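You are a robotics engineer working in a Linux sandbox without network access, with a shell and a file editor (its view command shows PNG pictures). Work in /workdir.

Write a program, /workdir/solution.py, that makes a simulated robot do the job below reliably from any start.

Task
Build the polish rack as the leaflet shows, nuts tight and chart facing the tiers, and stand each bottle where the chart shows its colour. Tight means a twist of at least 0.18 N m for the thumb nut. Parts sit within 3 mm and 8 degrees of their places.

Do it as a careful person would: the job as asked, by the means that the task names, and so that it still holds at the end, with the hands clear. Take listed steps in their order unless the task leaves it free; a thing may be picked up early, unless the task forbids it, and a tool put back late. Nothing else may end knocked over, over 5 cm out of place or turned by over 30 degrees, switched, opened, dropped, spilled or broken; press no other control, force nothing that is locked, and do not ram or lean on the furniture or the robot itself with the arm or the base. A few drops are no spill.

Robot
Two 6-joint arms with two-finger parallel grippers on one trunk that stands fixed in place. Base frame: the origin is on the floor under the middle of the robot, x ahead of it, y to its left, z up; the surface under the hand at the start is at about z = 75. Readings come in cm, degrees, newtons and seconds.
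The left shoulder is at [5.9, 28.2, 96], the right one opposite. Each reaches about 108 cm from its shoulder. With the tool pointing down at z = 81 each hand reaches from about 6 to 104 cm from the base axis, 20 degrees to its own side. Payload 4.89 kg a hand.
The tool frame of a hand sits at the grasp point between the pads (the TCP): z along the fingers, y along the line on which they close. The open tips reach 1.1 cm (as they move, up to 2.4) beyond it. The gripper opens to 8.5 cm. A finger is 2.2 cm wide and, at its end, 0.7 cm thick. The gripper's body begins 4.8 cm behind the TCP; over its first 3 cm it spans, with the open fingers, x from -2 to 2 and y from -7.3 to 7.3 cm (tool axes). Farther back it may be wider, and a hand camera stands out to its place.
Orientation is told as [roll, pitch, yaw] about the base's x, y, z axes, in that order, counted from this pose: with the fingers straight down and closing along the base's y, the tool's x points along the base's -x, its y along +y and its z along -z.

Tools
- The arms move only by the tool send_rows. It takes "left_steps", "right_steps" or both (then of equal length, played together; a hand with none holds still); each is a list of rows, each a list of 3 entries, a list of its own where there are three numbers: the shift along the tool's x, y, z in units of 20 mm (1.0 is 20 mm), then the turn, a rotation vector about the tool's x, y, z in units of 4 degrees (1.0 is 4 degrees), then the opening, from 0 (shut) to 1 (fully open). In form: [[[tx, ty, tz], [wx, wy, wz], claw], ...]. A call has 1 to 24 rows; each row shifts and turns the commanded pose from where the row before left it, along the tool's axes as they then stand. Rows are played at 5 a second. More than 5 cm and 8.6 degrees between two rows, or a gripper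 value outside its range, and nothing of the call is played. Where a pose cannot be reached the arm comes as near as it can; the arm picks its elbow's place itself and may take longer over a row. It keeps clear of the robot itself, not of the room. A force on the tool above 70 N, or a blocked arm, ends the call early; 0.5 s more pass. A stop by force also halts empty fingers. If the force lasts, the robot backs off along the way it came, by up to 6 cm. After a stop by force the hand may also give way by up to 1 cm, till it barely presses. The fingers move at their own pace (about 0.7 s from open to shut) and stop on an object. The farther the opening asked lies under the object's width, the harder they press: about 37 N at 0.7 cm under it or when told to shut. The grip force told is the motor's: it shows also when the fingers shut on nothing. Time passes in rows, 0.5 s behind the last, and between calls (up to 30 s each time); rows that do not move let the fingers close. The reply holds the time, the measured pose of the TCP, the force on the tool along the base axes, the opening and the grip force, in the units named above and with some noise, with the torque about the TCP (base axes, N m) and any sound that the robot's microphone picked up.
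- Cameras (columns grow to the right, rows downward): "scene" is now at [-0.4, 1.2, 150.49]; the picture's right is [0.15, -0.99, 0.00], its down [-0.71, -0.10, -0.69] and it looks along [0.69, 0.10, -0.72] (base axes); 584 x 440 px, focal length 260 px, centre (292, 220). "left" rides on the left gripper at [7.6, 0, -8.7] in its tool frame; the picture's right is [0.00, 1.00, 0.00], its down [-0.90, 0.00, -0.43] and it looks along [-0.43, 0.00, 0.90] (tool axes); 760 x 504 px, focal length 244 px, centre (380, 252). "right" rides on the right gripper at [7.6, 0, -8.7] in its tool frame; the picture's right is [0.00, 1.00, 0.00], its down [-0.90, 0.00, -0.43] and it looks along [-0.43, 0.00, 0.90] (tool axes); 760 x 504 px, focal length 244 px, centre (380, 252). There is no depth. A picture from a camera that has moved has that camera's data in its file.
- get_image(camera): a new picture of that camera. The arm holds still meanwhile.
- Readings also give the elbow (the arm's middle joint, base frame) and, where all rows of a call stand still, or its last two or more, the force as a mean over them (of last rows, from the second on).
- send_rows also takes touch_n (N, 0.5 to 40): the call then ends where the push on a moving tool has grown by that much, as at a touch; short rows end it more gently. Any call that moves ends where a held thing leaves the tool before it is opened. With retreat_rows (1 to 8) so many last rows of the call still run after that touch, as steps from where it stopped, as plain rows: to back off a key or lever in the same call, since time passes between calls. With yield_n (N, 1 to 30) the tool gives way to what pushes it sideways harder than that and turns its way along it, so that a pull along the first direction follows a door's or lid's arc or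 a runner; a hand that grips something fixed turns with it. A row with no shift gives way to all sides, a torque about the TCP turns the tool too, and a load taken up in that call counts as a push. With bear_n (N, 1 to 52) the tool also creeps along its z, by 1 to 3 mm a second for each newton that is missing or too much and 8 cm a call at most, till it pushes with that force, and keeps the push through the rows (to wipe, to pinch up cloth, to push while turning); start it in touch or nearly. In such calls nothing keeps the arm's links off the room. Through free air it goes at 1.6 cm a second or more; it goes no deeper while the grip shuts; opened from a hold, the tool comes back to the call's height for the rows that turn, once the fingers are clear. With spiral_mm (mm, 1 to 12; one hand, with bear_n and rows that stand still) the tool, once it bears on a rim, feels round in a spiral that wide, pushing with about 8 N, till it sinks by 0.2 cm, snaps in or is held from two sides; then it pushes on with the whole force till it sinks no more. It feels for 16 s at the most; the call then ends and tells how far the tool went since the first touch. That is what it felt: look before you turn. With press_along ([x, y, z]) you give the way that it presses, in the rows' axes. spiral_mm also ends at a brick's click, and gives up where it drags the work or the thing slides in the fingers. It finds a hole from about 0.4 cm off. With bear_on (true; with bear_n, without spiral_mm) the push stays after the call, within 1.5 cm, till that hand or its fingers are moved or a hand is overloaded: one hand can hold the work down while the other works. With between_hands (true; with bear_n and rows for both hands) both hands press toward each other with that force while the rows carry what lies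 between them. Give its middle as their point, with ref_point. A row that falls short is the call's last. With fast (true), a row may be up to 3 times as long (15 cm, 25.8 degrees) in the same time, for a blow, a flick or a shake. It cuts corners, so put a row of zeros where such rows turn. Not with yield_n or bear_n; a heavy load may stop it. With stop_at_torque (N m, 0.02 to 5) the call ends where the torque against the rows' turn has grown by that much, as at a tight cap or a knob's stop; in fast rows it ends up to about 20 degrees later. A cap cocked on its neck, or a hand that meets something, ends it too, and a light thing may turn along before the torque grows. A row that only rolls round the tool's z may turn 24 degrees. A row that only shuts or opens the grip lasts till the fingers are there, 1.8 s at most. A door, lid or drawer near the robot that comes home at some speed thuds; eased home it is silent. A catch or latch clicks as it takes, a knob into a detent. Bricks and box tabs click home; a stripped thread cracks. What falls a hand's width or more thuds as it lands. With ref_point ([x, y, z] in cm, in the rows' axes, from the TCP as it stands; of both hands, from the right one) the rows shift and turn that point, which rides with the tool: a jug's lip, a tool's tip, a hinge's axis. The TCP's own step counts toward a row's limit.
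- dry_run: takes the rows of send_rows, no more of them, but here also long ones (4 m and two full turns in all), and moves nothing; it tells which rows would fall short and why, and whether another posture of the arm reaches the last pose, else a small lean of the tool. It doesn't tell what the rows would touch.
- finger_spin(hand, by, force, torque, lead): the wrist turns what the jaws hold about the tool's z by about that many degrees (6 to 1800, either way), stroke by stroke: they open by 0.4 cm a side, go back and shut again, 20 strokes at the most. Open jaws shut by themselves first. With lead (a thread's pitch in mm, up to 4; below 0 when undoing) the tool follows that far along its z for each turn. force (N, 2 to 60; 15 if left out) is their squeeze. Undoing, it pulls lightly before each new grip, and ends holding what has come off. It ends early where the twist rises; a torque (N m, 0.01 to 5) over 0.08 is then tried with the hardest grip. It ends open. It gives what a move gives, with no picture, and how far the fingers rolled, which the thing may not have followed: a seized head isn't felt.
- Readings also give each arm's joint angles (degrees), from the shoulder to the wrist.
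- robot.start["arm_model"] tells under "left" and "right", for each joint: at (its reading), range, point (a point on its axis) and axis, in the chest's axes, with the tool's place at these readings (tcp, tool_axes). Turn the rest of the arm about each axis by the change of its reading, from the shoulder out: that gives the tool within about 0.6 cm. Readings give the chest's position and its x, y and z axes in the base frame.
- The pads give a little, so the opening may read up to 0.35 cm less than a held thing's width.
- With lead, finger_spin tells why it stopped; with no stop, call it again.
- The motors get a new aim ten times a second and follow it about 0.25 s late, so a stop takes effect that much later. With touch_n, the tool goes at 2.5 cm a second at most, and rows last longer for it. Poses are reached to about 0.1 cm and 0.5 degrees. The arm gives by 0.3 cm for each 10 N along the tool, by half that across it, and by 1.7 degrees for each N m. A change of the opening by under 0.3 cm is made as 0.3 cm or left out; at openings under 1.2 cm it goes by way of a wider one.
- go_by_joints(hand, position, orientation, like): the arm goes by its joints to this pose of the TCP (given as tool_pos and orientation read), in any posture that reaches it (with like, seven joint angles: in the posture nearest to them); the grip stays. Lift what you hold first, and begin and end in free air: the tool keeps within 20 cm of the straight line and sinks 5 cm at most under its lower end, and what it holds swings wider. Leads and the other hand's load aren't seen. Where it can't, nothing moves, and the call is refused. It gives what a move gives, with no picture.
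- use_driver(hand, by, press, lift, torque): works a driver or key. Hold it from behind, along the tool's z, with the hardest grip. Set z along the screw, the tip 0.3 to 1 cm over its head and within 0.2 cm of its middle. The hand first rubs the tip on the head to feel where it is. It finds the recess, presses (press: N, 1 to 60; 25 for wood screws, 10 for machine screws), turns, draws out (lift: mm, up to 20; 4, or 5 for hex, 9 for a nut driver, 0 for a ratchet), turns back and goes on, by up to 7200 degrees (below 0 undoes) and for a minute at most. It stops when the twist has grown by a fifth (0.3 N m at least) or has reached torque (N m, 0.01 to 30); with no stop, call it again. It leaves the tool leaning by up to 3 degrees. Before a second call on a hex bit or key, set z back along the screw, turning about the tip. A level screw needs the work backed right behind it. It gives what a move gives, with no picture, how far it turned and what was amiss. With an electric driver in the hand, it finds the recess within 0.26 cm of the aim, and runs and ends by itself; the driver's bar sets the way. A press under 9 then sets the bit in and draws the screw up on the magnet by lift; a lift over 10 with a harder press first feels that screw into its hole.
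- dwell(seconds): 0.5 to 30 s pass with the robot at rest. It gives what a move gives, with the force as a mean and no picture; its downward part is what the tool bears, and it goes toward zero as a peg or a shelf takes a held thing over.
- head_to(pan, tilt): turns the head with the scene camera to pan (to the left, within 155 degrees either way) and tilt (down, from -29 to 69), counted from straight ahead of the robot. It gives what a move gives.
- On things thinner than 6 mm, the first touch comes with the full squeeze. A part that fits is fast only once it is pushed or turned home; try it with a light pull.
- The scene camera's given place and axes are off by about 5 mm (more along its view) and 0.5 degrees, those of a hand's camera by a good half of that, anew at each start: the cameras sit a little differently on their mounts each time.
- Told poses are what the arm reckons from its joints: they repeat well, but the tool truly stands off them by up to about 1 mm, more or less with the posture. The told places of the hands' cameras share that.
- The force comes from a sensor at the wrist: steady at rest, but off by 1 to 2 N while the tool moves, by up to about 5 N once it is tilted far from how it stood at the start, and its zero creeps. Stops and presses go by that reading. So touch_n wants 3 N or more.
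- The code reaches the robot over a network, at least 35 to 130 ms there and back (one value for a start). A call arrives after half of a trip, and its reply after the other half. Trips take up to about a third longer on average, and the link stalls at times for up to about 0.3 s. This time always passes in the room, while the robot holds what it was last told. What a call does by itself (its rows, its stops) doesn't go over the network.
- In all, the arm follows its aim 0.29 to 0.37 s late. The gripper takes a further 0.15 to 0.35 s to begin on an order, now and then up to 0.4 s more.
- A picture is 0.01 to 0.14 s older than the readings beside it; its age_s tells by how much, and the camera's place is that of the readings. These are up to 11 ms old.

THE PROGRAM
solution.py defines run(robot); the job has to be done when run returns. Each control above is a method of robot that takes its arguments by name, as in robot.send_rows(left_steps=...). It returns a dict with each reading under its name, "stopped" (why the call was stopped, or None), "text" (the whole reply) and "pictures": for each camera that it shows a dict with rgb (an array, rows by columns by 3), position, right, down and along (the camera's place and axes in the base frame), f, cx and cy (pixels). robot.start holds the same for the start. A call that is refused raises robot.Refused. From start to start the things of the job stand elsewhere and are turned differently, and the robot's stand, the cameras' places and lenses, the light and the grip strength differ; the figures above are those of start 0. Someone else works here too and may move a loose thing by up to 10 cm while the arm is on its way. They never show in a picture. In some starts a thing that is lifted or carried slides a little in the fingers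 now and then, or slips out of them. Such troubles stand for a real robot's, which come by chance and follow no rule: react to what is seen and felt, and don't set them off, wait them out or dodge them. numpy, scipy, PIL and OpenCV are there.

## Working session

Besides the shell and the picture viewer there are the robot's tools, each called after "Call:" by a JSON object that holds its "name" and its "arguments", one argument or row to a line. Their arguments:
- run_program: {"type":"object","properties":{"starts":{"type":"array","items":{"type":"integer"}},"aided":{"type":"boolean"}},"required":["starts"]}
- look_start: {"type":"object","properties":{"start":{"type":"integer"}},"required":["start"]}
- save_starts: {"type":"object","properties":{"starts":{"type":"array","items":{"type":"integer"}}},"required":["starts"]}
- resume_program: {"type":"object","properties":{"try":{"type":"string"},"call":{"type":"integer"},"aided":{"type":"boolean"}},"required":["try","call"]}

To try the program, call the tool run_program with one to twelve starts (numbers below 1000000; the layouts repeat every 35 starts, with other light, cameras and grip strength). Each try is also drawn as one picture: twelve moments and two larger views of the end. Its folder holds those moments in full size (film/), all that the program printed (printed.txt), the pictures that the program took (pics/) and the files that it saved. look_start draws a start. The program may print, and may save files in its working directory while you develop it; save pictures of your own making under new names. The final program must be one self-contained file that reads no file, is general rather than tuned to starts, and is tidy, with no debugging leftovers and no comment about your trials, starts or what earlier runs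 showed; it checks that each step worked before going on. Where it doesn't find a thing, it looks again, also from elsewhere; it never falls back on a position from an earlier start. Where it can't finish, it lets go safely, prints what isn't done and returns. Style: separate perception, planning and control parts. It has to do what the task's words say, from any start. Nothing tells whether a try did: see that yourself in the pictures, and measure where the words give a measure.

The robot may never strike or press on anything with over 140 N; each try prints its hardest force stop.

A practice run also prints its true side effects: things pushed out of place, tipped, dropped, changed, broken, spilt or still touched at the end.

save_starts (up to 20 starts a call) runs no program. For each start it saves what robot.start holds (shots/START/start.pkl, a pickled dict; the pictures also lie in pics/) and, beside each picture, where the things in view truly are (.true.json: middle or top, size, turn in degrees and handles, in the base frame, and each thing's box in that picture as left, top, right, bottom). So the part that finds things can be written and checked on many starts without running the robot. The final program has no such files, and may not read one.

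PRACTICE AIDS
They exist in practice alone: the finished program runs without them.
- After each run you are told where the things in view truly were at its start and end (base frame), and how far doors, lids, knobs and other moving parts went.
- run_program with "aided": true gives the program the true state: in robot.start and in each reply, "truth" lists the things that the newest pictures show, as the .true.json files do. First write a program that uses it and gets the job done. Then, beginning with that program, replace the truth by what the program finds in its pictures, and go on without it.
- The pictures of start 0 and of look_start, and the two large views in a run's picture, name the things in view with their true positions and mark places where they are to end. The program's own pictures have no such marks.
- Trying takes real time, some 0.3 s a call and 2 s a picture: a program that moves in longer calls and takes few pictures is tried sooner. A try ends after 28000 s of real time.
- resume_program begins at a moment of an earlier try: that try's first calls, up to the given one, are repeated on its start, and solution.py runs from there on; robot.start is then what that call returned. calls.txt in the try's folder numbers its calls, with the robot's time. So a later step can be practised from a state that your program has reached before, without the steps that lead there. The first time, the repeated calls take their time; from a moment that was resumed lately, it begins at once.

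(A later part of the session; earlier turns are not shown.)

```bash
cd /workdir && cut -c1-230 runs/013_start5/log.txt | head -230
```

```text
[31 44s]  find_lacking True lacking [('side', 2), ('bottle', 9), ('nut', 2)] cpu14
[31 44s]  find_lacking True lacking [] cpu19
[31 44s]  survey [[-0.02, 0.04, -0.41, -0.21, -0.04, -0.07], [0.04, -0.04, -0.1, 0.01, -0.35, 0.02]]
    base [59.73, 10.75, 76.6] [0.0, -0.0, 86.3] s=0.98
    tier [56.93, 26.38, 75.9] [-0.0, -0.0, 88.35] s=1.00
    tier [64.21, 32.7, 75.9] [-0.0, -0.0, 89.44] s=1.00
    tier [64.28, 40.01, 75.9] [-0.0, 0.0, 88.41] s=0.98
    chart [62.24, -29.05, 75.9] [-0.0, -0.0, -88.36] s=0.90
    side [64.33, 45.9, 77.5] [-0.0, 0.0, -0.56] s=0.87
    side [64.39, 50.41, 77.5] [0.0, -0.0, -0.65] s=0.81
    bottle red [68.77, -22.89, 75.9] [-0.0, -0.0, 0.03] s=0.85
    bottle orange [54.97, -5.08, 75.9] [0.0, 0.0, 0.26] s=0.79
    bottle yellow [68.29, -10.88, 75.9] [-0.0, 0.0, -0.06] s=0.86
    bottle green [61.86, -18.64, 75.9] [-0.0, 0.0, -0.0] s=0.81
    bottle teal [68.13, -4.7, 75.9] [0.0, 0.0, 0.04] s=0.88
    bottle blue [61.72, -11.07, 75.9] [-0.0, 0.0, -0.0] s=0.82
    bottle purple [55.17, -11.25, 75.9] [0.0, -0.0, 0.0] s=0.80
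    bottle pink [70.81, -15.51, 75.9] [-0.0, 0.0, 0.48] s=0.86
    bottle black [61.56, -4.88, 75.9] [0.0, 0.0, -0.09] s=0.83
    nut [55.18, -22.56, 75.9] [0.0, -0.0, 0.0] s=0.90
    nut [63.82, -24.84, 75.9] [0.0, -0.0, 0.02] s=0.93
    tray [64.06, 37.03, 75.9] [0.0, 0.0, 0.0] s=0.00
    tray [61.72, -16.91, 75.9] [0.0, 0.0, 0.0] s=0.00
    leaflet [74.87, -14.62, 75.0] [-0.0, 30.2, 0.21] s=0.00 cpu46
[31 44s] >attempt ===== right side
[31 44s]  plan side [64.33, 45.9, 77.5] [-0.0, 0.0, -0.56] s=0.87 left c=0.0 w=1.2 ['yaw -1 lean 0 gap 0.5', 'yaw 86 lean 0 gap 2.0'] 
[36 80s]  confirm True side [64.34, 45.86, 77.5] [0.0, 0.0, -0.64] s=0.90 moved [0.0, -0.05, -0.0, 0.0, -0.0, -0.08] 
[40 87s]  take F[0.0, 0.3, -1.4] M[-0.05, 0.01, 0.02] o1.20 
[42 91s]  measure_load slip [0.01, 0.04, -0.02, 0.0, -0.01, -0.01] s=0.90 F[-0.6, 0.4, 0.0] M[-0.08, -0.07, 0.01] o1.20 
[42 91s]  track_rack True [-0.06, -0.0, 0.03, 0.0, -0.0, 0.19] 
[44 95s]  follow STOP stopped in row 8 (left hand): the force on the tool changed by as much F[0.0, 0.5, 0.6] M[-0.18, 0.02, 0.0] o1.20 
[44 95s]  lower_to h=-0.00 F[0.0, 0.5, 0.6] M[-0.18, 0.02, 0.0] o1.20 
[45 97s]  press_down (20, 6) {} z=76.67 F[-2.4, 0.3, 16.9] M[-0.14, 0.09, 0.04] o1.20 
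[45 97s]  insert True off [-0.02, -0.03, -0.01, 0.0, -0.01, -0.21] 
[48 101s]  track_rack True [0.02, -0.04, 0.04, 0.0, -0.0, -0.05] 
[48 101s]  sighting side 0.82 
[48 101s] >attempt ===== left side
[48 101s]  plan side [64.39, 50.41, 77.5] [0.0, -0.0, -0.65] s=0.81 left c=0.0 w=1.2 ['yaw -1 lean 0 gap 2.0', 'yaw 86 lean 0 gap 2.0'] 
[52 106s]  confirm True side [64.4, 50.36, 77.5] [0.0, 0.0, -0.74] s=0.94 moved [0.01, -0.05, -0.0, 0.0, 0.0, -0.09] 
[56 113s]  take F[-0.1, 0.3, -1.5] M[-0.04, 0.0, 0.01] o1.20 
[58 117s]  measure_load slip [0.08, 0.05, 0.01, 0.0, 0.21, -0.01] s=0.92 F[0.3, 0.8, -0.5] M[-0.1, 0.06, 0.02] o1.20 
[58 117s]  track_rack True [0.04, 0.01, -0.02, 0.0, 0.0, -0.46] 
[60 120s]  follow STOP stopped in row 6 (left hand): the force on the tool changed by as much F[-0.3, 0.3, 0.2] M[-0.11, 0.0, 0.02] o1.20 
[60 120s]  lower_to h=1.01 F[-0.3, 0.3, 0.2] M[-0.11, 0.0, 0.02] o1.20 
[61 138s]  press_down (20, 3) {'spiral_mm': 3} z=76.57 F[-0.7, -6.2, 9.4] M[-0.09, 0.07, 0.01] o1.20 
[62 140s]  press_down (20, 6) {} z=76.57 F[-3.2, -4.1, 18.2] M[-0.1, 0.16, -0.01] o1.20 
[62 140s]  insert True off [0.06, 0.06, -0.12, 0.0, 0.41, -0.19] 
[65 144s]  track_rack True [0.01, 0.05, 0.03, 0.0, -0.01, -0.35] 
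[65 144s]  sighting side 0.71 
[65 144s] >attempt ===== bottom tier
[65 144s]  plan tier [56.93, 26.38, 75.9] [-0.0, -0.0, 88.35] s=1.00 left c=0.5 w=4.2 ['yaw -2 lean 0 gap 0.4', 'yaw -4 lean 0 gap 2.0'] 
[69 149s]  confirm True tier [56.94, 26.34, 75.9] [0.0, 0.0, -91.66] s=1.00 moved [0.04, 0.01, -0.0, 0.0, 0.0, -0.02] 
[73 157s]  take F[0.6, 0.7, -0.4] M[-0.09, 0.09, 0.01] o4.20 
[75 161s]  measure_load slip [-0.04, -0.02, 0.07, -0.19, 0.0, 0.0] s=0.96 F[-0.4, 0.7, -0.2] M[-0.1, -0.05, 0.01] o4.20 
[75 161s]  track_rack True [-0.04, 0.05, 0.02, -0.01, 0.0, 0.12] 
[77 165s]  lower_to h=-0.06 F[0.0, 0.8, 3.1] M[-0.09, 0.21, -0.02] o4.20 
[78 167s]  press_down (20, 6) {} z=78.23 F[-2.7, 2.5, 17.4] M[-0.06, 0.17, 0.03] o4.20 
[78 167s]  insert True off [0.02, 0.04, -0.07, -0.1, -0.11, 0.15] 
[81 170s]  track_rack True [0.11, 0.01, -0.09, -0.01, 0.0, 0.07] 
[81 170s]  sighting tier 1.00 
[81 170s] >attempt ===== middle tier
[81 170s]  plan tier [64.21, 32.7, 75.9] [-0.0, -0.0, 89.44] s=1.00 left c=0.0 w=4.2 ['yaw -1 lean 0 gap 0.9', 'yaw -4 lean 0 gap 1.9'] 
[85 174s]  confirm True tier [64.19, 32.67, 75.9] [0.0, 0.0, -90.58] s=1.00 moved [0.03, -0.02, -0.0, 0.0, -0.0, -0.02] 
[89 182s]  take F[0.0, 0.3, -1.1] M[-0.04, -0.01, 0.01] o4.20 
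[91 186s]  measure_load slip [-0.06, -0.05, -0.03, -0.14, -0.0, -0.0] s=0.96 F[-0.1, 0.5, -0.1] M[-0.07, -0.01, 0.02] o4.20 
[91 186s]  track_rack True [-0.07, -0.04, 0.08, -0.0, 0.0, 0.09] 
[93 190s]  follow STOP stopped in row 9 (left hand): the force on the tool changed by as much F[-0.5, 0.5, 0.8] M[-0.05, 0.01, 0.0] o4.20 
[93 190s]  lower_to h=-0.04 F[-0.5, 0.5, 0.8] M[-0.05, 0.01, 0.0] o4.20 
[94 191s]  press_down (20, 6) {} z=81.41 F[-3.0, 2.5, 18.6] M[-0.06, 0.39, -0.01] o4.20 
[94 191s]  insert True off [0.03, 0.09, -0.09, -0.26, 0.1, -0.01] 
[97 195s]  track_rack True [-0.01, 0.0, 0.01, -0.0, -0.0, -0.06] 
[97 195s]  sighting tier 0.98 
[97 195s] >attempt ===== top tier
[97 195s]  plan tier [64.28, 40.01, 75.9] [-0.0, 0.0, 88.41] s=0.98 left c=0.0 w=4.2 ['yaw -2 lean 0 gap 2.0', 'yaw -4 lean 0 gap 1.9'] 
[101 198s]  confirm True tier [64.25, 39.96, 75.9] [0.0, 0.0, -91.57] s=1.00 moved [0.05, -0.04, -0.0, 0.0, 0.0, 0.02] 
[105 206s]  take F[0.4, 0.7, -1.0] M[-0.08, 0.06, 0.01] o4.20 
[107 210s]  measure_load slip [-0.04, 0.03, 0.06, 0.07, 0.01, -0.17] s=0.93 F[-0.3, 0.8, 0.3] M[-0.12, -0.03, 0.02] o4.20 
[107 210s]  track_rack True [0.01, -0.01, -0.0, 0.0, -0.01, 0.06] 
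[109 214s]  follow STOP stopped in row 9 (left hand): the force on the tool changed by as much F[-0.5, 1.0, 1.1] M[-0.12, -0.1, 0.01] o4.20 
[109 214s]  lower_to h=-0.07 F[-0.5, 1.0, 1.1] M[-0.12, -0.1, 0.01] o4.20 
[110 216s]  press_down (20, 6) {} z=84.64 F[-2.7, 2.5, 20.8] M[-0.09, 0.18, 0.01] o4.20 
[110 216s]  insert True off [-0.01, 0.18, -0.06, 0.05, -0.01, 0.12] 
[113 220s]  track_rack True [-0.0, -0.02, 0.0, -0.0, -0.01, -0.04] 
[113 220s]  sighting tier 0.98 
[113 220s] >attempt ===== chart
[113 220s]  plan chart [62.24, -29.05, 75.9] [-0.0, -0.0, -88.36] s=0.90 right c=0.0 w=0.6 ['yaw 2 lean 0 gap 2.0', 'yaw 176 lean 0 gap 2.0'] 
[118 226s]  confirm True chart [62.24, -29.08, 75.9] [0.0, -0.0, -88.35] s=0.90 moved [0.03, 0.01, 0.0, 0.0, 0.0, 0.01] 
[118 226s]  sighting nut 0.11 
[122 234s]  take F[0.1, 0.0, -1.3] M[0.0, 0.02, 0.0] o0.60 
[125 242s]  measure_load slip [0.04, 0.02, 0.01, -0.09, -0.06, 0.04] s=0.74 F[-0.2, 0.0, -0.3] M[0.0, -0.01, 0.01] o0.60 
[125 242s]  track_rack True [0.07, -0.01, -0.1, 0.01, 0.0, -0.0] 
[127 247s]  follow STOP stopped in row 12 (right hand): the force on the tool changed by as mu F[0.3, 0.2, 0.2] M[-0.03, -0.01, 0.01] o0.60 
[127 247s]  lower_to h=-0.04 F[0.3, 0.2, 0.2] M[-0.03, -0.01, 0.01] o0.60 
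[128 249s]  press_down (15, 6) {} z=89.56 F[-0.5, -0.7, 15.2] M[-0.16, 0.22, -0.01] o0.60 
[128 249s]  insert True off [0.05, 0.04, -0.04, 0.03, -0.05, -0.13] 
[131 252s]  track_rack True [0.0, 0.01, 0.0, 0.01, 0.0, -0.02] 
[131 252s]  sighting chart 0.86 
[131 252s] >attempt ===== right nut
[131 252s]  plan nut [55.18, -22.56, 75.9] [0.0, -0.0, 0.0] s=0.90 right c=0.0 w=2.6 ['yaw 0 lean 0 gap 2.0', 'yaw -4 lean 0 gap 1.1'] 
[136 261s]  confirm True nut [55.18, -22.61, 75.9] [-0.0, 0.0, 0.13] s=0.87 moved [0.0, -0.05, -0.0, -0.0, 0.0, 0.13] 
[136 261s]  sighting teal bottle 0.21 
[140 269s]  take F[0.5, 0.2, -1.3] M[-0.03, 0.09, -0.01] o2.69 
[142 274s]  measure_load slip [-0.01, 0.02, -0.07, 0.0, -0.09, -0.0] s=0.94 F[0.2, 0.2, -0.9] M[-0.01, 0.02, 0.01] o2.69 
[142 274s]  track_rack True [-0.03, -0.02, 0.04, 0.0, 0.0, -0.06] 
[144 278s]  lower_to h=0.55 F[1.1, 0.3, 2.0] M[-0.02, -0.07, -0.01] o2.69 
[145 281s]  start_nut True off [0.04, -0.05, 0.52, -0.33, 0.03, -45.2] 
[193 423s]  follow STOP stopped in row 3 (right hand): the torque grew by the amount asked; th F[-0.3, 0.8, 0.3] M[-0.03, 0.04, -0.05] o2.64 
[200 434s]  tighten 0.290 z=93.52 F[0.6, 0.0, -0.1] M[-0.02, 0.08, 0.29] o2.59 
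[203 436s]  track_rack True [0.03, 0.04, -0.01, 0.01, 0.01, -0.02] 
[203 436s]  sighting nut 0.97 
[203 436s] >attempt ===== left nut
[203 436s]  plan nut [63.82, -24.84, 75.9] [0.0, -0.0, 0.02] s=0.93 right c=0.0 w=2.6 ['yaw 60 lean 0 gap 1.5', 'yaw -4 lean 0 gap 1.1'] 
[207 443s]  sighting nut 0.34 
[207 443s]  confirm True nut [63.82, -24.86, 75.9] [-0.0, 0.0, 59.88] s=0.92 moved [-0.02, -0.01, 0.0, 0.0, 0.0, -0.14] 
[207 443s]  sighting pink bottle 0.44 
[207 443s]  sighting nut 0.23 
[207 443s]  sighting nut 0.34 
[211 451s]  take F[0.0, 0.5, -1.4] M[-0.07, 0.01, -0.02] o2.59 
[213 456s]  measure_load slip [0.0, 0.07, -0.02, 0.0, 0.1, -0.0] s=0.92 F[0.2, 0.2, -0.3] M[-0.01, 0.02, 0.0] o2.59 
[213 456s]  track_rack True [-0.01, 0.04, -0.01, 0.01, 0.0, 0.06] 
[215 459s]  follow STOP stopped in row 7 (right hand): the force on the tool changed by as muc F[0.0, -0.6, 0.5] M[0.12, 0.09, 0.01] o2.59 
[215 459s]  lower_to h=0.56 F[0.0, -0.6, 0.5] M[0.12, 0.09, 0.01] o2.59 
[216 462s]  start_nut True off [0.04, -0.02, 0.54, 0.35, -0.26, -45.44] 
[264 602s]  follow STOP stopped in row 3 (right hand): the torque grew by the amount asked; th F[0.2, 0.2, 0.1] M[-0.02, 0.03, -0.1] o2.59 
[270 611s]  tighten 0.325 z=93.57 F[0.7, -0.1, 0.0] M[0.01, 0.06, 0.32] o2.59 
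[273 614s]  track_rack True [-0.0, 0.01, -0.08, 0.01, -0.0, -0.39] 
[273 614s]  sighting nut 0.21 
[279 619s]  track_rack True [0.01, 0.01, 0.01, 0.02, 0.01, 0.1] 
[279 619s]  confirm True nut [51.94, 18.36, 90.39] [0.0, 0.0, 49.48] s=0.81 moved [-0.01, -0.02, 0.03, -0.02, -0.01, -35.97] 
[279 619s] >attempt ===== black bottle
[279 619s]  plan bottle black [61.56, -4.88, 75.9] [0.0, 0.0, -0.09] s=0.83 right c=0.0 w=1.6 ['yaw -0 lean 12 gap 2.0', 'yaw 86 lean 12 gap 1.3'] 
[283 624s]  confirm True bottle black [61.63, -4.95, 75.9] [-0.0, -0.0, -0.09] s=0.74 moved [0.07, -0.07, -0.0, -0.0, -0.0, 0.0] 
[287 632s]  take F[0.6, 0.2, -0.6] M[-0.03, 0.05, -0.02] o1.73 
[289 638s]  measure_load slip [0.0, 0.04, -0.11, 0.01, 2.7, -0.0] s=0.83 F[0.0, 0.8, 1.0] M[-0.14, 0.01, -0.01] o1.73 
[289 638s]  track_rack True [-0.02, 0.02, 0.08, 0.0, 0.01, 0.04] 
[291 641s]  lower_to h=-0.02 F[-0.1, 0.9, 3.9] M[-0.13, 0.03, -0.02] o1.73 
[291 641s]  insert True off [-0.04, 0.01, -0.02, -0.14, 0.08, -0.01] 
[294 644s]  track_rack True [0.01, 0.0, -0.03, 0.0, 0.0, -0.0] 
[294 644s]  sighting black bottle 0.77 
[294 644s] >attempt ===== pink bottle
[294 644s]  plan bottle pink [70.81, -15.51, 75.9] [-0.0, 0.0, 0.48] s=0.86 right c=0.0 w=1.6 ['yaw -30 lean 12 gap 1.7', 'yaw 86 lean 12 gap 0.8'] 
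[298 650s]  confirm True bottle pink [70.84, -15.52, 75.9] [-0.0, 0.0, -29.52] s=0.83 moved [0.03, 0.01, 0.0, -0.0, -0.0, -0.0] 
[302 657s]  take F[0.7, 0.3, -1.0] M[-0.04, 0.07, -0.02] o1.73 
[305 664s]  measure_load slip [-0.01, 0.03, 0.26, 0.0, -0.94, 0.0] s=0.81 F[-0.1, 0.5, 1.1] M[-0.11, -0.02, -0.01] o1.73 
[305 664s]  track_rack True [0.01, 0.01, 0.02, 0.0, 0.0, -0.04] 
[307 668s]  follow STOP stopped in row 4 (right hand): the force on the tool changed by as muc F[-0.1, 0.6, 2.3] M[-0.11, -0.01, -0.03] o1.73 
[307 668s]  lower_to h=1.72 F[-0.1, 0.6, 2.3] M[-0.11, -0.01, -0.03] o1.73 
[308 685s]  press_down (8, 3) {'spiral_mm': 3} z=86.57 F[0.9, -0.1, 8.0] M[-0.01, -0.01, -0.02] o1.68 
[308 685s]  insert False off [-0.14, -0.09, 1.44, -0.25, -0.06, 1.32] 
[309 685s]  measure_load slip [0.32, 0.05, 0.16, 0.01, -4.61, -0.0] s=0.82 F[0.9, -0.1, 8.0] M[-0.01, -0.01, -0.02] o1.68 
[309 685s]  track_rack True [0.03, 0.02, 0.02, 0.0, 0.01, 0.04] 
[312 689s]  measure_load slip [0.79, 0.09, 0.42, 0.03, -10.77, -0.0] s=0.77 F[-0.1, 0.3, 0.2] M[-0.05, 0.0, -0.02] o1.68 
[312 689s]  track_rack True [0.01, -0.01, 0.02, 0.0, 0.01, -0.06] 
[314 692s]  follow STOP stopped in row 5 (right hand): the force on the tool changed by as muc F[0.2, -0.2, 1.3] M[-0.03, 0.08, 0.01] o1.68 
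[314 692s]  lower_to h=1.55 F[0.2, -0.2, 1.3] M[-0.03, 0.08, 0.01] o1.68 
[315 711s]  press_down (8, 3) {'spiral_mm': 3} z=85.45 F[-3.9, -4.5, 9.5] M[-0.14, 0.25, 0.04] o1.68 
[315 711s]  insert True off [0.13, -0.06, 0.27, 0.17, 0.2, -0.22] 
[318 714s]  track_rack True [0.08, -0.06, -0.02, -0.0, 0.01, 0.14] 
[318 714s]  sighting pink bottle 0.62 
[318 714s] >attempt ===== purple bottle
[318 714s]  plan bottle purple [55.17, -11.25, 75.9] [0.0, -0.0, 0.0] s=0.80 right c=0.0 w=1.6 ['yaw 0 lean 12 gap 2.0', 'yaw 86 lean 12 gap 0.8'] 
[322 719s]  confirm True bottle purple [55.14, -11.3, 75.9] [-0.0, -0.0, 0.0] s=0.82 moved [-0.03, -0.05, -0.0, -0.0, -0.0, 0.0] 
[326 727s]  take F[0.4, 0.6, -0.3] M[-0.08, 0.06, -0.03] o1.73 
[328 732s]  measure_load slip [-0.06, 0.01, 0.06, -0.01, 0.01, 0.01] s=0.78 F[-0.4, 0.3, 0.6] M[-0.07, -0.06, -0.04] o1.73 
[328 732s]  track_rack True [-0.06, 0.05, 0.0, 0.01, 0.02, 0.05] 
[330 736s]  follow STOP stopped in row 6 (right hand): the force on the tool changed by as muc F[0.1, 0.3, 0.8] M[-0.08, 0.02, -0.01] o1.73 
[330 736s]  lower_to h=1.23 F[0.1, 0.3, 0.8] M[-0.08, 0.02, -0.01] o1.73 
[331 754s]  press_down (8, 3) {'spiral_mm': 3} z=85.16 F[-3.7, -0.9, 9.8] M[-0.05, 0.12, 0.06] o1.68 
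[331 754s]  insert True off [0.15, 0.12, -0.01, 0.22, -0.25, -0.04] 
[334 757s]  track_rack True [0.05, 0.07, -0.03, -0.01, 0.0, -0.02] 
[334 757s]  sighting purple bottle 0.77 
[334 757s] >attempt ===== blue bottle
[334 757s]  plan bottle blue [61.72, -11.07, 75.9] [-0.0, 0.0, -0.0] s=0.82 right c=0.0 w=1.6 ['yaw -0 lean 12 gap 2.0', 'yaw 86 lean 12 gap 1.5'] 
[338 762s]  confirm True bottle blue [61.7, -11.12, 75.9] [0.0, -0.0, -0.0] s=0.84 moved [-0.02, -0.05, -0.0, 0.0, -0.0, 0.0] 
[342 769s]  take F[0.8, 0.8, -0.2] M[-0.1, 0.1, -0.03] o1.73 
[344 774s]  measure_load slip [0.16, 0.06, 0.01, 0.01, -0.3, -0.0] s=0.80 F[0.0, 0.3, 1.5] M[-0.09, 0.01, -0.01] o1.73 
[344 774s]  track_rack True [-0.0, -0.04, 0.01, -0.0, -0.0, 0.01] 
[346 778s]  follow STOP stopped in row 9 (right hand): the force on the tool changed by as muc F[0.0, 0.6, 2.0] M[-0.1, 0.01, 0.0] o1.73 
[346 778s]  lower_to h=0.08 F[0.0, 0.6, 2.0] M[-0.1, 0.01, 0.0] o1.73 
[346 778s]  insert True off [0.0, -0.02, 0.08, 0.25, 0.24, -0.13] 
[349 781s]  track_rack True [-0.02, 0.0, 0.01, 0.0, -0.0, -0.06] 
[349 781s]  sighting blue bottle 0.77 
[349 781s] >attempt ===== teal bottle
[349 781s]  plan bottle teal [68.13, -4.7, 75.9] [0.0, 0.0, 0.04] s=0.88 right c=0.0 w=1.6 ['yaw 0 lean 12 gap 2.0', 'yaw 86 lean 12 gap 0.8'] 
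[353 786s]  confirm True bottle teal [68.11, -4.72, 75.9] [-0.0, -0.0, 0.04] s=0.88 moved [-0.01, -0.02, 0.0, -0.0, -0.0, 0.0] 
[357 793s]  take F[1.0, 0.6, -0.4] M[-0.09, 0.11, -0.03] o1.73 
[359 798s]  measure_load slip [-0.0, -0.01, 0.04, -0.01, 0.29, 0.01] s=0.69 F[0.0, 0.2, 1.1] M[-0.07, 0.02, -0.02] o1.73 
[359 798s]  track_rack True [-0.01, -0.0, -0.01, 0.0, 0.0, 0.05] 
[361 802s]  follow STOP stopped in row 9 (right hand): the force on the tool changed by as muc F[0.2, 0.8, 2.3] M[-0.1, 0.04, -0.01] o1.73 
[361 802s]  lower_to h=0.07 F[0.2, 0.8, 2.3] M[-0.1, 0.04, -0.01] o1.73 
[361 802s]  insert True off [0.03, -0.05, 0.07, 0.03, -0.27, -0.15] 
[364 805s]  track_rack True [0.04, 0.05, 0.01, 0.0, 0.0, -0.12] 
[364 805s]  sighting teal bottle 0.75 
[364 805s] >attempt ===== green bottle
[364 805s]  plan bottle green [61.86, -18.64, 75.9] [-0.0, 0.0, -0.0] s=0.81 right c=0.0 w=1.6 ['yaw -0 lean 12 gap 2.0', 'yaw 86 lean 12 gap 0.8'] 
[368 810s]  confirm True bottle green [61.83, -18.71, 75.9] [-0.0, -0.0, -0.0] s=0.88 moved [-0.03, -0.07, -0.0, -0.0, -0.0, 0.0] 
[372 817s]  take F[0.5, 0.3, -0.4] M[-0.04, 0.05, -0.01] o1.73 
[374 822s]  measure_load slip [0.14, -0.02, -0.13, -0.01, 0.11, 0.0] s=0.66 F[0.0, 0.7, 1.4] M[-0.13, 0.02, -0.02] o1.73 
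[374 822s]  track_rack True [-0.0, -0.03, -0.01, 0.0, 0.0, 0.09] 
[376 826s]  follow STOP stopped in row 7 (right hand): the force on the tool changed by as muc F[-0.1, 0.5, 1.1] M[-0.1, 0.01, -0.03] o1.73 
[376 826s]  lower_to h=1.22 F[-0.1, 0.5, 1.1] M[-0.1, 0.01, -0.03] o1.73 
[377 844s]  press_down (8, 3) {'spiral_mm': 3} z=81.83 F[5.0, 0.7, 8.5] M[-0.18, -0.2, -0.04] o1.73 
[377 844s]  insert True off [-0.13, 0.09, -0.11, -0.75, -0.26, 1.81] 
[380 847s]  track_rack True [-0.04, 0.05, -0.02, -0.0, -0.01, 0.06] 
[380 847s]  sighting green bottle 0.65 
[380 847s] >attempt ===== yellow bottle
[380 847s]  plan bottle yellow [68.29, -10.88, 75.9] [-0.0, 0.0, -0.06] s=0.86 right c=0.0 w=1.6 ['yaw -0 lean 12 gap 2.0', 'yaw 86 lean 12 gap 1.5'] 
[384 852s]  confirm True bottle yellow [68.3, -10.94, 75.9] [-0.0, 0.0, -0.06] s=0.85 moved [0.0, -0.06, 0.0, -0.0, -0.0, 0.0] 
[388 859s]  take F[0.4, 0.9, 0.0] M[-0.11, 0.06, -0.02] o1.73 
[390 863s]  measure_load slip [-0.13, 0.03, 0.09, 0.01, -0.5, -0.0] s=0.83 F[-0.1, 0.4, 1.0] M[-0.07, 0.01, -0.01] o1.73 
[390 863s]  track_rack True [0.0, -0.0, -0.01, -0.0, -0.01, -0.03] 
[392 867s]  follow STOP stopped in row 5 (right hand): the force on the tool changed by as muc F[-0.1, 0.6, 0.3] M[-0.1, -0.01, -0.02] o1.73 
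[392 867s]  lower_to h=1.50 F[-0.1, 0.6, 0.3] M[-0.1, -0.01, -0.02] o1.73 
[393 885s]  press_down (8, 3) {'spiral_mm': 3} z=78.92 F[-0.1, -2.9, 9.9] M[-0.1, -0.01, -0.03] o1.68 
[393 885s]  insert True off [0.08, 0.04, 0.21, -0.25, 0.15, 0.58] 
[396 888s]  track_rack True [0.13, -0.02, -0.02, -0.0, 0.0, -0.04] 
[396 888s]  sighting yellow bottle 0.73 
[396 888s] >attempt ===== orange bottle
[396 888s]  plan bottle orange [54.97, -5.08, 75.9] [0.0, 0.0, 0.26] s=0.79 right c=0.0 w=1.6 ['yaw 0 lean 12 gap 2.0', 'yaw 86 lean 12 gap 0.8'] 
[400 893s]  confirm True bottle orange [54.94, -5.12, 75.9] [0.0, -0.0, 0.26] s=0.83 moved [-0.02, -0.04, -0.0, 0.0, -0.0, -0.0] 
[404 900s]  take F[0.8, 0.5, -0.1] M[-0.06, 0.11, -0.02] o1.73 
[406 904s]  measure_load slip [-1.44, 0.0, -0.41, -0.01, 18.16, 0.01] s=0.74 F[-0.3, 0.3, 1.1] M[-0.06, -0.03, -0.02] o1.73 
[406 904s]  track_rack True [-0.01, -0.02, 0.01, -0.0, 0.0, -0.06] 
[408 909s]  follow STOP stopped in row 9 (right hand): the force on the tool changed by as muc F[-0.5, 1.1, 4.3] M[-0.36, -0.01, -0.07] o1.73 
[408 909s]  lower_to h=0.59 F[-0.5, 1.1, 4.3] M[-0.36, -0.01, -0.07] o1.73 
[409 926s]  press_down (8, 3) {'spiral_mm': 3} z=79.21 F[-2.5, 1.0, 9.7] M[-0.26, 0.07, -0.03] o1.73 
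[409 926s]  insert False off [0.11, -0.07, 0.5, 0.11, -0.5, 0.93] 
[410 926s]  measure_load slip [-1.12, 0.04, 0.12, 0.0, 11.18, 0.0] s=0.76 F[-2.5, 1.0, 9.7] M[-0.26, 0.07, -0.03] o1.73 
[410 926s]  track_rack True [-0.01, 0.03, 0.05, -0.0, -0.0, -0.09] 
[413 930s]  measure_load slip [-0.86, 0.09, 0.31, 0.01, 8.45, -0.0] s=0.72 F[0.0, 0.9, 1.6] M[-0.21, 0.03, -0.05] o1.73 
```

View /workdir/runs/013_start5/film.png

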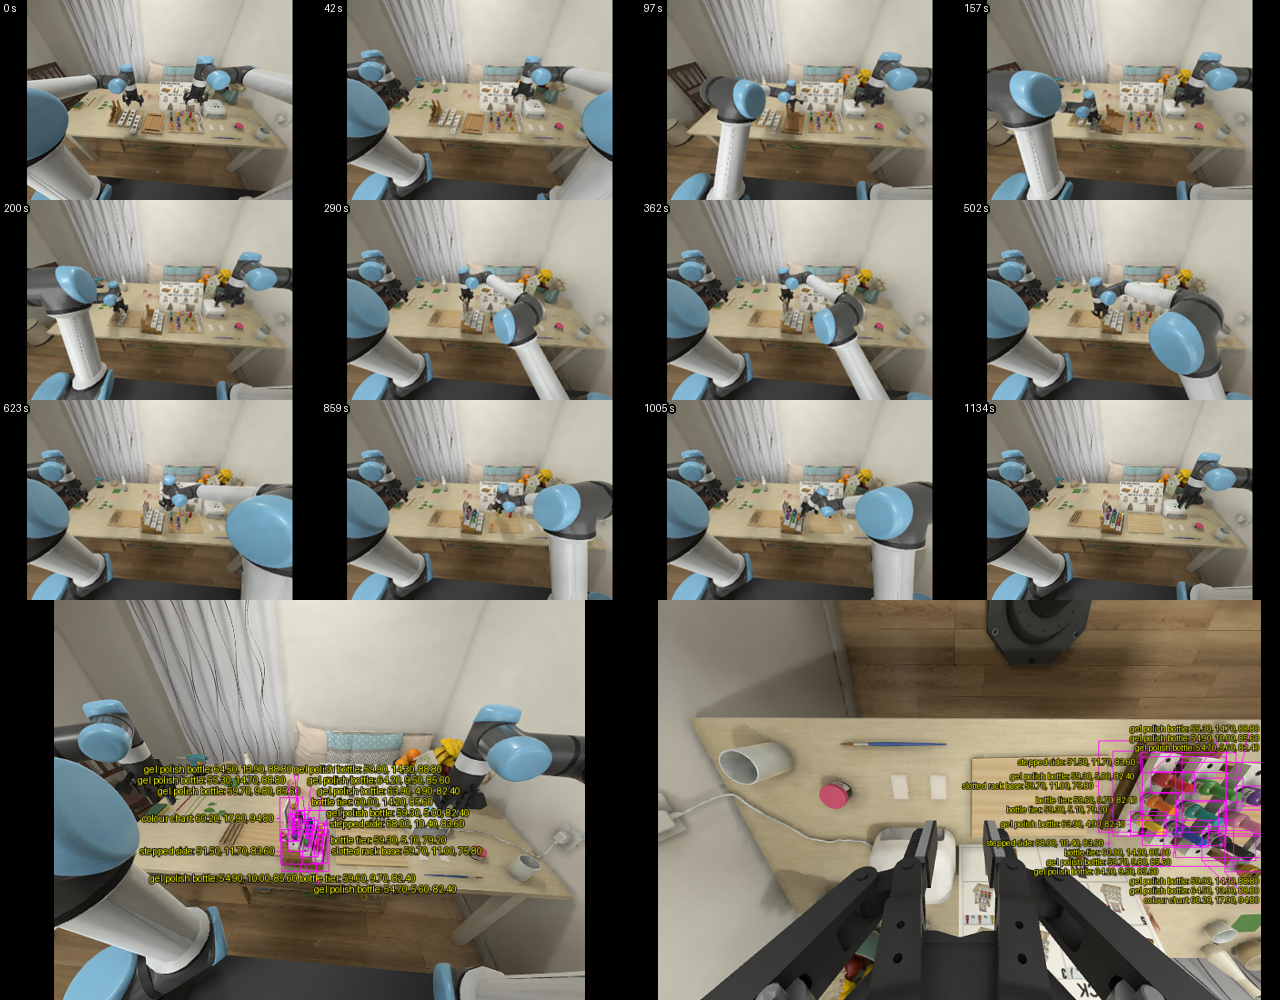

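```bash
cd /workdir && cut -c1-200 runs/013_start5/log.txt | tail -n +231 | grep -v track_rack; echo; echo START0; cut -c1-200 runs/013_start0/log.txt | grep -v "track_rack True" | awk '/middle tier/,/top tier/' ; cut -c1-200 runs/013_start0/log.txt | awk '/right nut/,0' | head -40; grep -A22 survey runs/013_start0/log.txt | grep -E "nut|tray|leaflet"
```

```text
[415 933s]  follow STOP stopped in row 5 (right hand): the force on the tool changed by as muc F[-0.2, 1.0, 3.2] M[-0.22, -0.01, -0.04] o1.73 
[415 933s]  lower_to h=1.52 F[-0.2, 1.0, 3.2] M[-0.22, -0.01, -0.04] o1.73 
[416 950s]  press_down (8, 3) {'spiral_mm': 3} z=80.08 F[0.5, 0.3, 10.8] M[-0.11, 0.01, -0.03] o1.73 
[416 950s]  insert False off [-0.13, 0.01, 1.35, -0.23, -0.3, 0.23] 
[417 950s]  measure_load slip [-0.67, 0.05, 0.34, -0.01, 4.68, 0.01] s=0.91 F[0.5, 0.3, 10.8] M[-0.11, 0.01, -0.03] o1.73 
[420 954s]  measure_load slip [-0.65, 0.03, 0.35, -0.01, 4.68, 0.01] s=0.69 F[0.0, 0.6, 1.3] M[-0.12, 0.01, -0.03] o1.73 
[422 957s]  follow STOP stopped in row 5 (right hand): the force on the tool changed by as muc F[0.0, 0.4, 2.7] M[-0.11, 0.02, -0.02] o1.73 
[422 957s]  lower_to h=1.51 F[0.0, 0.4, 2.7] M[-0.11, 0.02, -0.02] o1.73 
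[423 974s]  press_down (8, 3) {'spiral_mm': 3} z=80.10 F[0.8, -0.1, 8.6] M[-0.05, -0.05, -0.04] o1.73 
[423 974s]  insert False off [-0.2, -0.01, 1.35, -0.16, 0.02, -0.27] 
[424 974s]  measure_load slip [-0.22, 0.03, 0.35, -0.01, -0.29, 0.01] s=0.93 F[0.8, -0.1, 8.6] M[-0.05, -0.05, -0.04] o1.73 
[425 977s] !!attempt the orange bottle does not go into its place
[425 977s] >recover .
[427 981s]  measure_load slip [0.6, 0.03, -0.05, -0.03, -2.68, 0.02] s=0.75 F[0.5, 0.5, 0.6] M[-0.05, 0.1, 0.0] o1.73 
[429 986s]  follow STOP stopped in row 7 (right hand): the force on the tool changed by as muc F[0.7, 0.2, 1.4] M[0.0, 0.09, 0.01] o1.73 
[429 986s]  lower_to h=-0.23 F[0.7, 0.2, 1.4] M[0.0, 0.09, 0.01] o1.73 
[431 988s] >attempt ===== orange bottle
[431 988s]  plan bottle orange [54.94, -5.12, 75.9] [0.0, -0.0, 0.26] s=0.75 right c=0.0 w=1.6 ['yaw 0 lean 12 gap 2.0', 'yaw 86 lean 12 gap 0.8'] 
[435 991s]  confirm True bottle orange [54.87, -5.11, 75.9] [0.0, -0.0, 0.26] s=0.86 moved [-0.07, 0.01, -0.0, -0.0, 0.0, 0.0] 
[439 998s]  take F[0.6, 0.6, 0.1] M[-0.08, 0.1, -0.03] o1.68 
[441 1002s]  measure_load slip [-1.51, -0.03, -0.48, -0.01, 18.33, 0.01] s=0.75 F[0.6, 0.5, 1.1] M[-0.1, 0.11, 0.01] o1.68 
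[443 1007s]  follow STOP stopped in row 10 (right hand): the force on the tool changed by as mu F[0.3, 1.0, 3.7] M[-0.39, 0.03, -0.05] o1.68 
[443 1007s]  lower_to h=0.56 F[0.3, 1.0, 3.7] M[-0.39, 0.03, -0.05] o1.68 
[444 1024s]  press_down (8, 3) {'spiral_mm': 3} z=79.12 F[0.2, -0.5, 10.1] M[-0.37, -0.06, -0.1] o1.68 
[444 1024s]  insert False off [-0.07, -0.07, 0.39, -0.33, -0.23, 2.96] 
[445 1024s]  measure_load slip [-0.79, 0.05, 0.25, 0.02, 7.0, -0.01] s=0.78 F[0.2, -0.5, 10.1] M[-0.37, -0.06, -0.1] o1.68 
[448 1028s]  measure_load slip [-0.22, 0.11, 0.08, 0.03, 4.13, -0.01] s=0.76 F[-0.1, 0.9, 1.7] M[-0.21, -0.01, -0.04] o1.68 
[450 1032s]  follow STOP stopped in row 6 (right hand): the force on the tool changed by as muc F[-0.1, 0.7, 1.1] M[-0.13, 0.0, -0.04] o1.68 
[450 1032s]  lower_to h=1.32 F[-0.1, 0.7, 1.1] M[-0.13, 0.0, -0.04] o1.68 
[451 1050s]  press_down (8, 3) {'spiral_mm': 3} z=78.75 F[3.8, 1.6, 9.5] M[-0.13, -0.14, -0.02] o1.68 
[451 1050s]  insert True off [-0.21, -0.08, 0.01, -0.79, -0.23, 0.24] 
[454 1053s]  sighting orange bottle 0.76 
[454 1053s] >attempt ===== red bottle
[454 1053s]  plan bottle red [68.77, -22.89, 75.9] [-0.0, -0.0, 0.03] s=0.85 right c=0.0 w=1.6 ['yaw 0 lean 12 gap 2.0', 'yaw 86 lean 12 gap 0.8'] 
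[458 1058s]  confirm True bottle red [68.9, -22.94, 75.9] [0.0, -0.0, 0.03] s=0.81 moved [0.13, -0.04, 0.0, 0.0, 0.0, 0.0] 
[462 1065s]  take F[0.7, 1.1, -0.4] M[-0.15, 0.08, -0.04] o1.73 
[464 1070s]  measure_load slip [-1.48, -0.02, -0.43, -0.02, 16.18, 0.01] s=0.73 F[0.2, 0.8, 1.4] M[-0.15, 0.05, -0.01] o1.73 
[466 1074s]  follow STOP stopped in row 9 (right hand): the force on the tool changed by as muc F[0.0, 1.6, 3.7] M[-0.42, 0.05, -0.04] o1.73 
[466 1074s]  lower_to h=0.59 F[0.0, 1.6, 3.7] M[-0.42, 0.05, -0.04] o1.73 
[467 1091s]  press_down (8, 3) {'spiral_mm': 3} z=79.16 F[-1.2, -0.9, 9.9] M[-0.39, 0.07, -0.04] o1.73 
[467 1091s]  insert False off [-0.13, -0.05, 0.41, -0.07, -0.18, 2.25] 
[468 1091s]  measure_load slip [-0.8, -0.01, 0.06, -0.02, 6.8, 0.02] s=0.90 F[-1.2, -0.9, 9.9] M[-0.39, 0.07, -0.04] o1.73 
[471 1095s]  measure_load slip [-0.32, 0.08, -0.01, 0.0, 3.37, -0.0] s=0.78 F[-0.1, 1.1, 1.7] M[-0.23, 0.02, -0.03] o1.73 
[473 1098s]  follow STOP stopped in row 5 (right hand): the force on the tool changed by as muc F[0.2, 1.5, 2.3] M[-0.18, 0.04, -0.02] o1.73 
[473 1098s]  lower_to h=1.27 F[0.2, 1.5, 2.3] M[-0.18, 0.04, -0.02] o1.73 
[474 1116s]  press_down (8, 3) {'spiral_mm': 3} z=79.63 F[2.4, -2.1, 9.3] M[-0.19, -0.14, -0.1] o1.73 
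[474 1116s]  insert False off [-0.59, -0.2, 0.89, -0.25, -0.2, 1.87] 
[475 1116s]  measure_load slip [1.13, 0.09, 0.15, 0.01, -12.06, -0.0] s=0.82 F[2.4, -2.1, 9.3] M[-0.19, -0.14, -0.1] o1.73 
[478 1120s]  measure_load slip [0.95, 0.07, 0.11, 0.0, -12.05, -0.0] s=0.73 F[0.7, 0.5, -0.1] M[-0.06, 0.1, -0.01] o1.73 
[480 1124s]  follow STOP stopped in row 9 (right hand): the force on the tool changed by as muc F[0.7, 0.7, 1.0] M[-0.08, 0.09, 0.0] o1.73 
[480 1124s]  lower_to h=-0.03 F[0.7, 0.7, 1.0] M[-0.08, 0.09, 0.0] o1.73 
[480 1124s]  insert True off [0.01, 0.01, -0.03, -0.06, 0.28, -0.15] 
[483 1126s]  sighting red bottle 0.75 
[483 1126s] >inspect .
[487 1130s]  sighting orange bottle 0.35 
[487 1130s]  sighting yellow bottle 0.27 
[487 1130s]  inspect [] 
[487 1130s] >recover .

START0
[82 177s] >attempt ===== middle tier
[82 177s]  plan tier [65.81, 35.4, 75.9] [-0.0, 0.0, 85.96] s=1.00 left c=0.0 w=4.2 ['yaw -4 lean 0 gap 0.9', 'yaw 88 lean 0 gap 1.9'] 
[86 183s]  confirm True tier [65.79, 35.38, 75.9] [0.0, 0.0, -94.06] s=1.00 moved [0.02, -0.02, -0.0, 0.0, 0.0, -0.02] 
[91 191s] !!take the fingers did not shut on the tier
[91 191s] >recover .
[91 191s] >attempt ===== middle tier
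[91 191s]  plan tier [65.79, 35.38, 75.9] [0.0, 0.0, -94.06] s=1.00 left c=0.0 w=4.2 ['yaw -4 lean 0 gap 1.0', 'yaw 88 lean 0 gap 1.9'] 
[95 194s]  sighting tier 0.00 
[95 194s]  confirm False tier [65.4, 35.36, 75.9] [-0.0, -0.0, -94.52] s=0.07 moved [0.04, -0.39, -0.0, -0.0, -0.0, -0.46] 
[95 194s] >lose tier [65.4, 35.36, 75.9] [-0.0, -0.0, -94.52] s=0.07
[95 194s] !!attempt the tier is not where it was
[95 194s] >recover .
[95 194s] >attempt ===== middle tier
[95 194s]  plan tier [66.33, 42.68, 75.9] [-0.0, -0.0, 84.93] s=1.00 left c=0.0 w=4.2 ['yaw -5 lean 0 gap 2.0', 'yaw 88 lean 0 gap 1.9'] 
[99 198s]  confirm True tier [66.32, 42.65, 75.9] [0.0, 0.0, -95.06] s=1.00 moved [0.03, -0.01, -0.0, 0.0, -0.0, 0.01] 
[103 206s]  take F[0.3, 0.3, -1.0] M[-0.04, 0.04, -0.01] o4.20 
[105 210s]  measure_load slip [0.03, -0.05, 0.01, 0.0, 0.0, 0.06] s=0.93 F[0.3, 0.2, -1.1] M[-0.03, 0.03, 0.03] o4.20 
[107 214s]  follow STOP stopped in row 7 (left hand): the force on the tool changed by as much F[0.7, 0.7, -0.5] M[-0.09, 0.1, 0.03] o4.20 
[107 214s]  lower_to h=0.97 F[0.7, 0.7, -0.5] M[-0.09, 0.1, 0.03] o4.20 
[108 232s]  press_down (20, 3) {'spiral_mm': 3} z=81.42 F[-7.1, 1.4, 8.2] M[-0.07, 0.04, 0.53] o4.20 
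[109 234s]  press_down (20, 6) {} z=81.41 F[-10.1, 2.3, 19.5] M[-0.05, 0.12, 0.03] o4.20 
[109 234s]  insert True off [0.14, 0.12, -0.01, 0.02, -0.0, 0.07] 
[112 238s]  sighting tier 0.99 
[112 238s] >attempt ===== top tier
[151 304s] >attempt ===== right nut
[151 304s]  plan nut [63.62, -21.44, 75.9] [0.0, -0.0, 0.02] s=0.90 right c=0.0 w=2.6 ['yaw 0 lean 0 gap 1.8', 'yaw 88 lean 0 gap 1.1'] 
[155 311s]  confirm True nut [63.61, -21.41, 75.9] [0.0, 0.0, 0.17] s=0.86 moved [-0.01, 0.02, -0.0, 0.0, 0.0, 0.14] 
[159 319s]  take F[0.5, -0.8, -1.0] M[0.11, 0.08, -0.02] o2.67 
[162 327s]  measure_load slip [-0.02, -0.01, -0.02, 0.0, -0.1, -0.0] s=0.94 F[0.6, -0.5, -0.1] M[0.07, 0.08, -0.02] o2.67 
[162 327s]  track_rack True [0.04, -0.02, 0.04, 0.0, 0.0, -0.04] 
[164 330s]  follow STOP stopped in row 6 (right hand): the force on the tool changed by as muc F[0.5, -0.6, -0.6] M[0.06, 0.08, -0.02] o2.67 
[164 330s]  lower_to h=1.26 F[0.5, -0.6, -0.6] M[0.06, 0.08, -0.02] o2.67 
[165 333s]  start_nut True off [-0.03, 0.07, 0.52, 0.15, -0.4, -45.13] 
[213 485s]  follow STOP stopped in row 6 (right hand): the torque grew by the amount asked; th F[0.6, -0.3, 0.7] M[0.05, 0.05, -0.1] o2.67 
[219 495s]  tighten 0.310 z=93.62 F[0.8, -0.6, 2.6] M[0.02, 0.11, 0.29] o2.65 
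[222 498s]  track_rack True [-0.03, 0.0, -0.09, 0.01, -0.01, -0.02] 
[222 498s]  sighting nut 0.85 
[222 498s] >attempt ===== left nut
[222 498s]  plan nut [52.0, -25.05, 75.9] [0.0, -0.0, -0.01] s=0.90 right c=0.0 w=2.6 ['yaw -0 lean 0 gap 2.0', 'yaw 88 lean 0 gap 1.1'] 
[226 504s]  confirm True nut [52.01, -25.03, 75.9] [-0.0, 0.0, 0.32] s=0.84 moved [0.0, 0.02, -0.0, -0.0, 0.0, 0.33] 
[230 512s]  take F[1.0, -0.4, -1.0] M[0.04, 0.14, -0.02] o2.65 
[230 512s] !!attempt the right hand has no clear way
[230 512s] >recover .
[232 514s]  measure_load slip [0.07, -0.01, 0.06, 0.0, -0.1, -0.0] s=0.95 F[0.9, -0.5, -1.0] M[0.06, 0.13, -0.02] o2.65 
[234 517s]  follow STOP stopped in row 6 (right hand): the force on the tool changed by as muc F[0.4, 0.1, 1.3] M[-0.01, 0.06, 0.0] o2.65 
[234 517s]  lower_to h=0.01 F[0.4, 0.1, 1.3] M[-0.01, 0.06, 0.0] o2.65 
[236 520s] >attempt ===== left nut
[236 520s]  plan nut [52.01, -25.03, 75.9] [-0.0, 0.0, 0.32] s=0.95 right c=0.0 w=2.6 ['yaw 0 lean 0 gap 2.0', 'yaw 88 lean 0 gap 1.1'] 
[240 523s]  confirm True nut [51.97, -25.02, 75.9] [-0.0, 0.0, 0.44] s=0.82 moved [-0.04, 0.01, 0.0, 0.0, -0.0, 0.11] 
[244 532s]  take F[0.1, -0.2, -1.0] M[0.01, 0.03, -0.02] o2.65 
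[244 532s] !!attempt the right hand has no clear way
[244 532s] >recover .
[246 533s]  measure_load slip [-0.02, -0.01, 0.02, 0.0, -0.1, -0.0] s=0.94 F[0.2, -0.4, -1.1] M[0.03, 0.03, -0.02] o2.65 
[248 536s]  follow STOP stopped in row 7 (right hand): the force on the tool changed by as muc F[0.3, -0.6, 2.1] M[0.09, 0.01, -0.02] o2.65 
[248 536s]  lower_to h=0.00 F[0.3, -0.6, 2.1] M[0.09, 0.01, -0.02] o2.65 
[250 539s] >attempt ===== left nut
[250 539s]  plan nut [51.97, -25.02, 75.9] [-0.0, 0.0, 0.44] s=0.94 right c=0.0 w=2.6 ['yaw 0 lean 0 gap 2.0', 'yaw 88 lean 0 gap 1.1'] 
[254 542s]  confirm True nut [51.93, -25.07, 75.9] [-0.0, 0.0, 0.35] s=0.82 moved [-0.04, -0.05, -0.0, -0.0, 0.0, -0.08] 
[254 542s]  sighting blue bottle 0.42 
[258 551s]  take F[0.9, -0.7, -0.8] M[0.09, 0.12, -0.03] o2.65 
[258 551s] !!attempt the right hand has no clear way
[258 551s] >recover .
[260 552s]  measure_load slip [0.07, -0.01, 0.05, 0.0, 0.1, 0.0] s=0.97 F[0.7, -0.6, -0.8] M[0.06, 0.09, -0.03] o2.65 
[262 556s]  follow STOP stopped in row 6 (right hand): the force on the tool changed by as muc F[1.1, -0.1, 1.4] M[0.01, 0.15, 0.0] o2.65 
    nut [52.0, -25.05, 75.9] [0.0, -0.0, -0.01] s=0.90
    nut [63.62, -21.44, 75.9] [0.0, -0.0, 0.02] s=0.90
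    tray [66.06, 39.9, 75.9] [0.0, 0.0, 177.0] s=0.00
    tray [61.53, -14.86, 75.9] [0.0, 0.0, 0.0] s=0.00
    leaflet [75.17, -12.3, 75.0] [-0.0, 30.31, 0.73] s=0.00 cpu44
```

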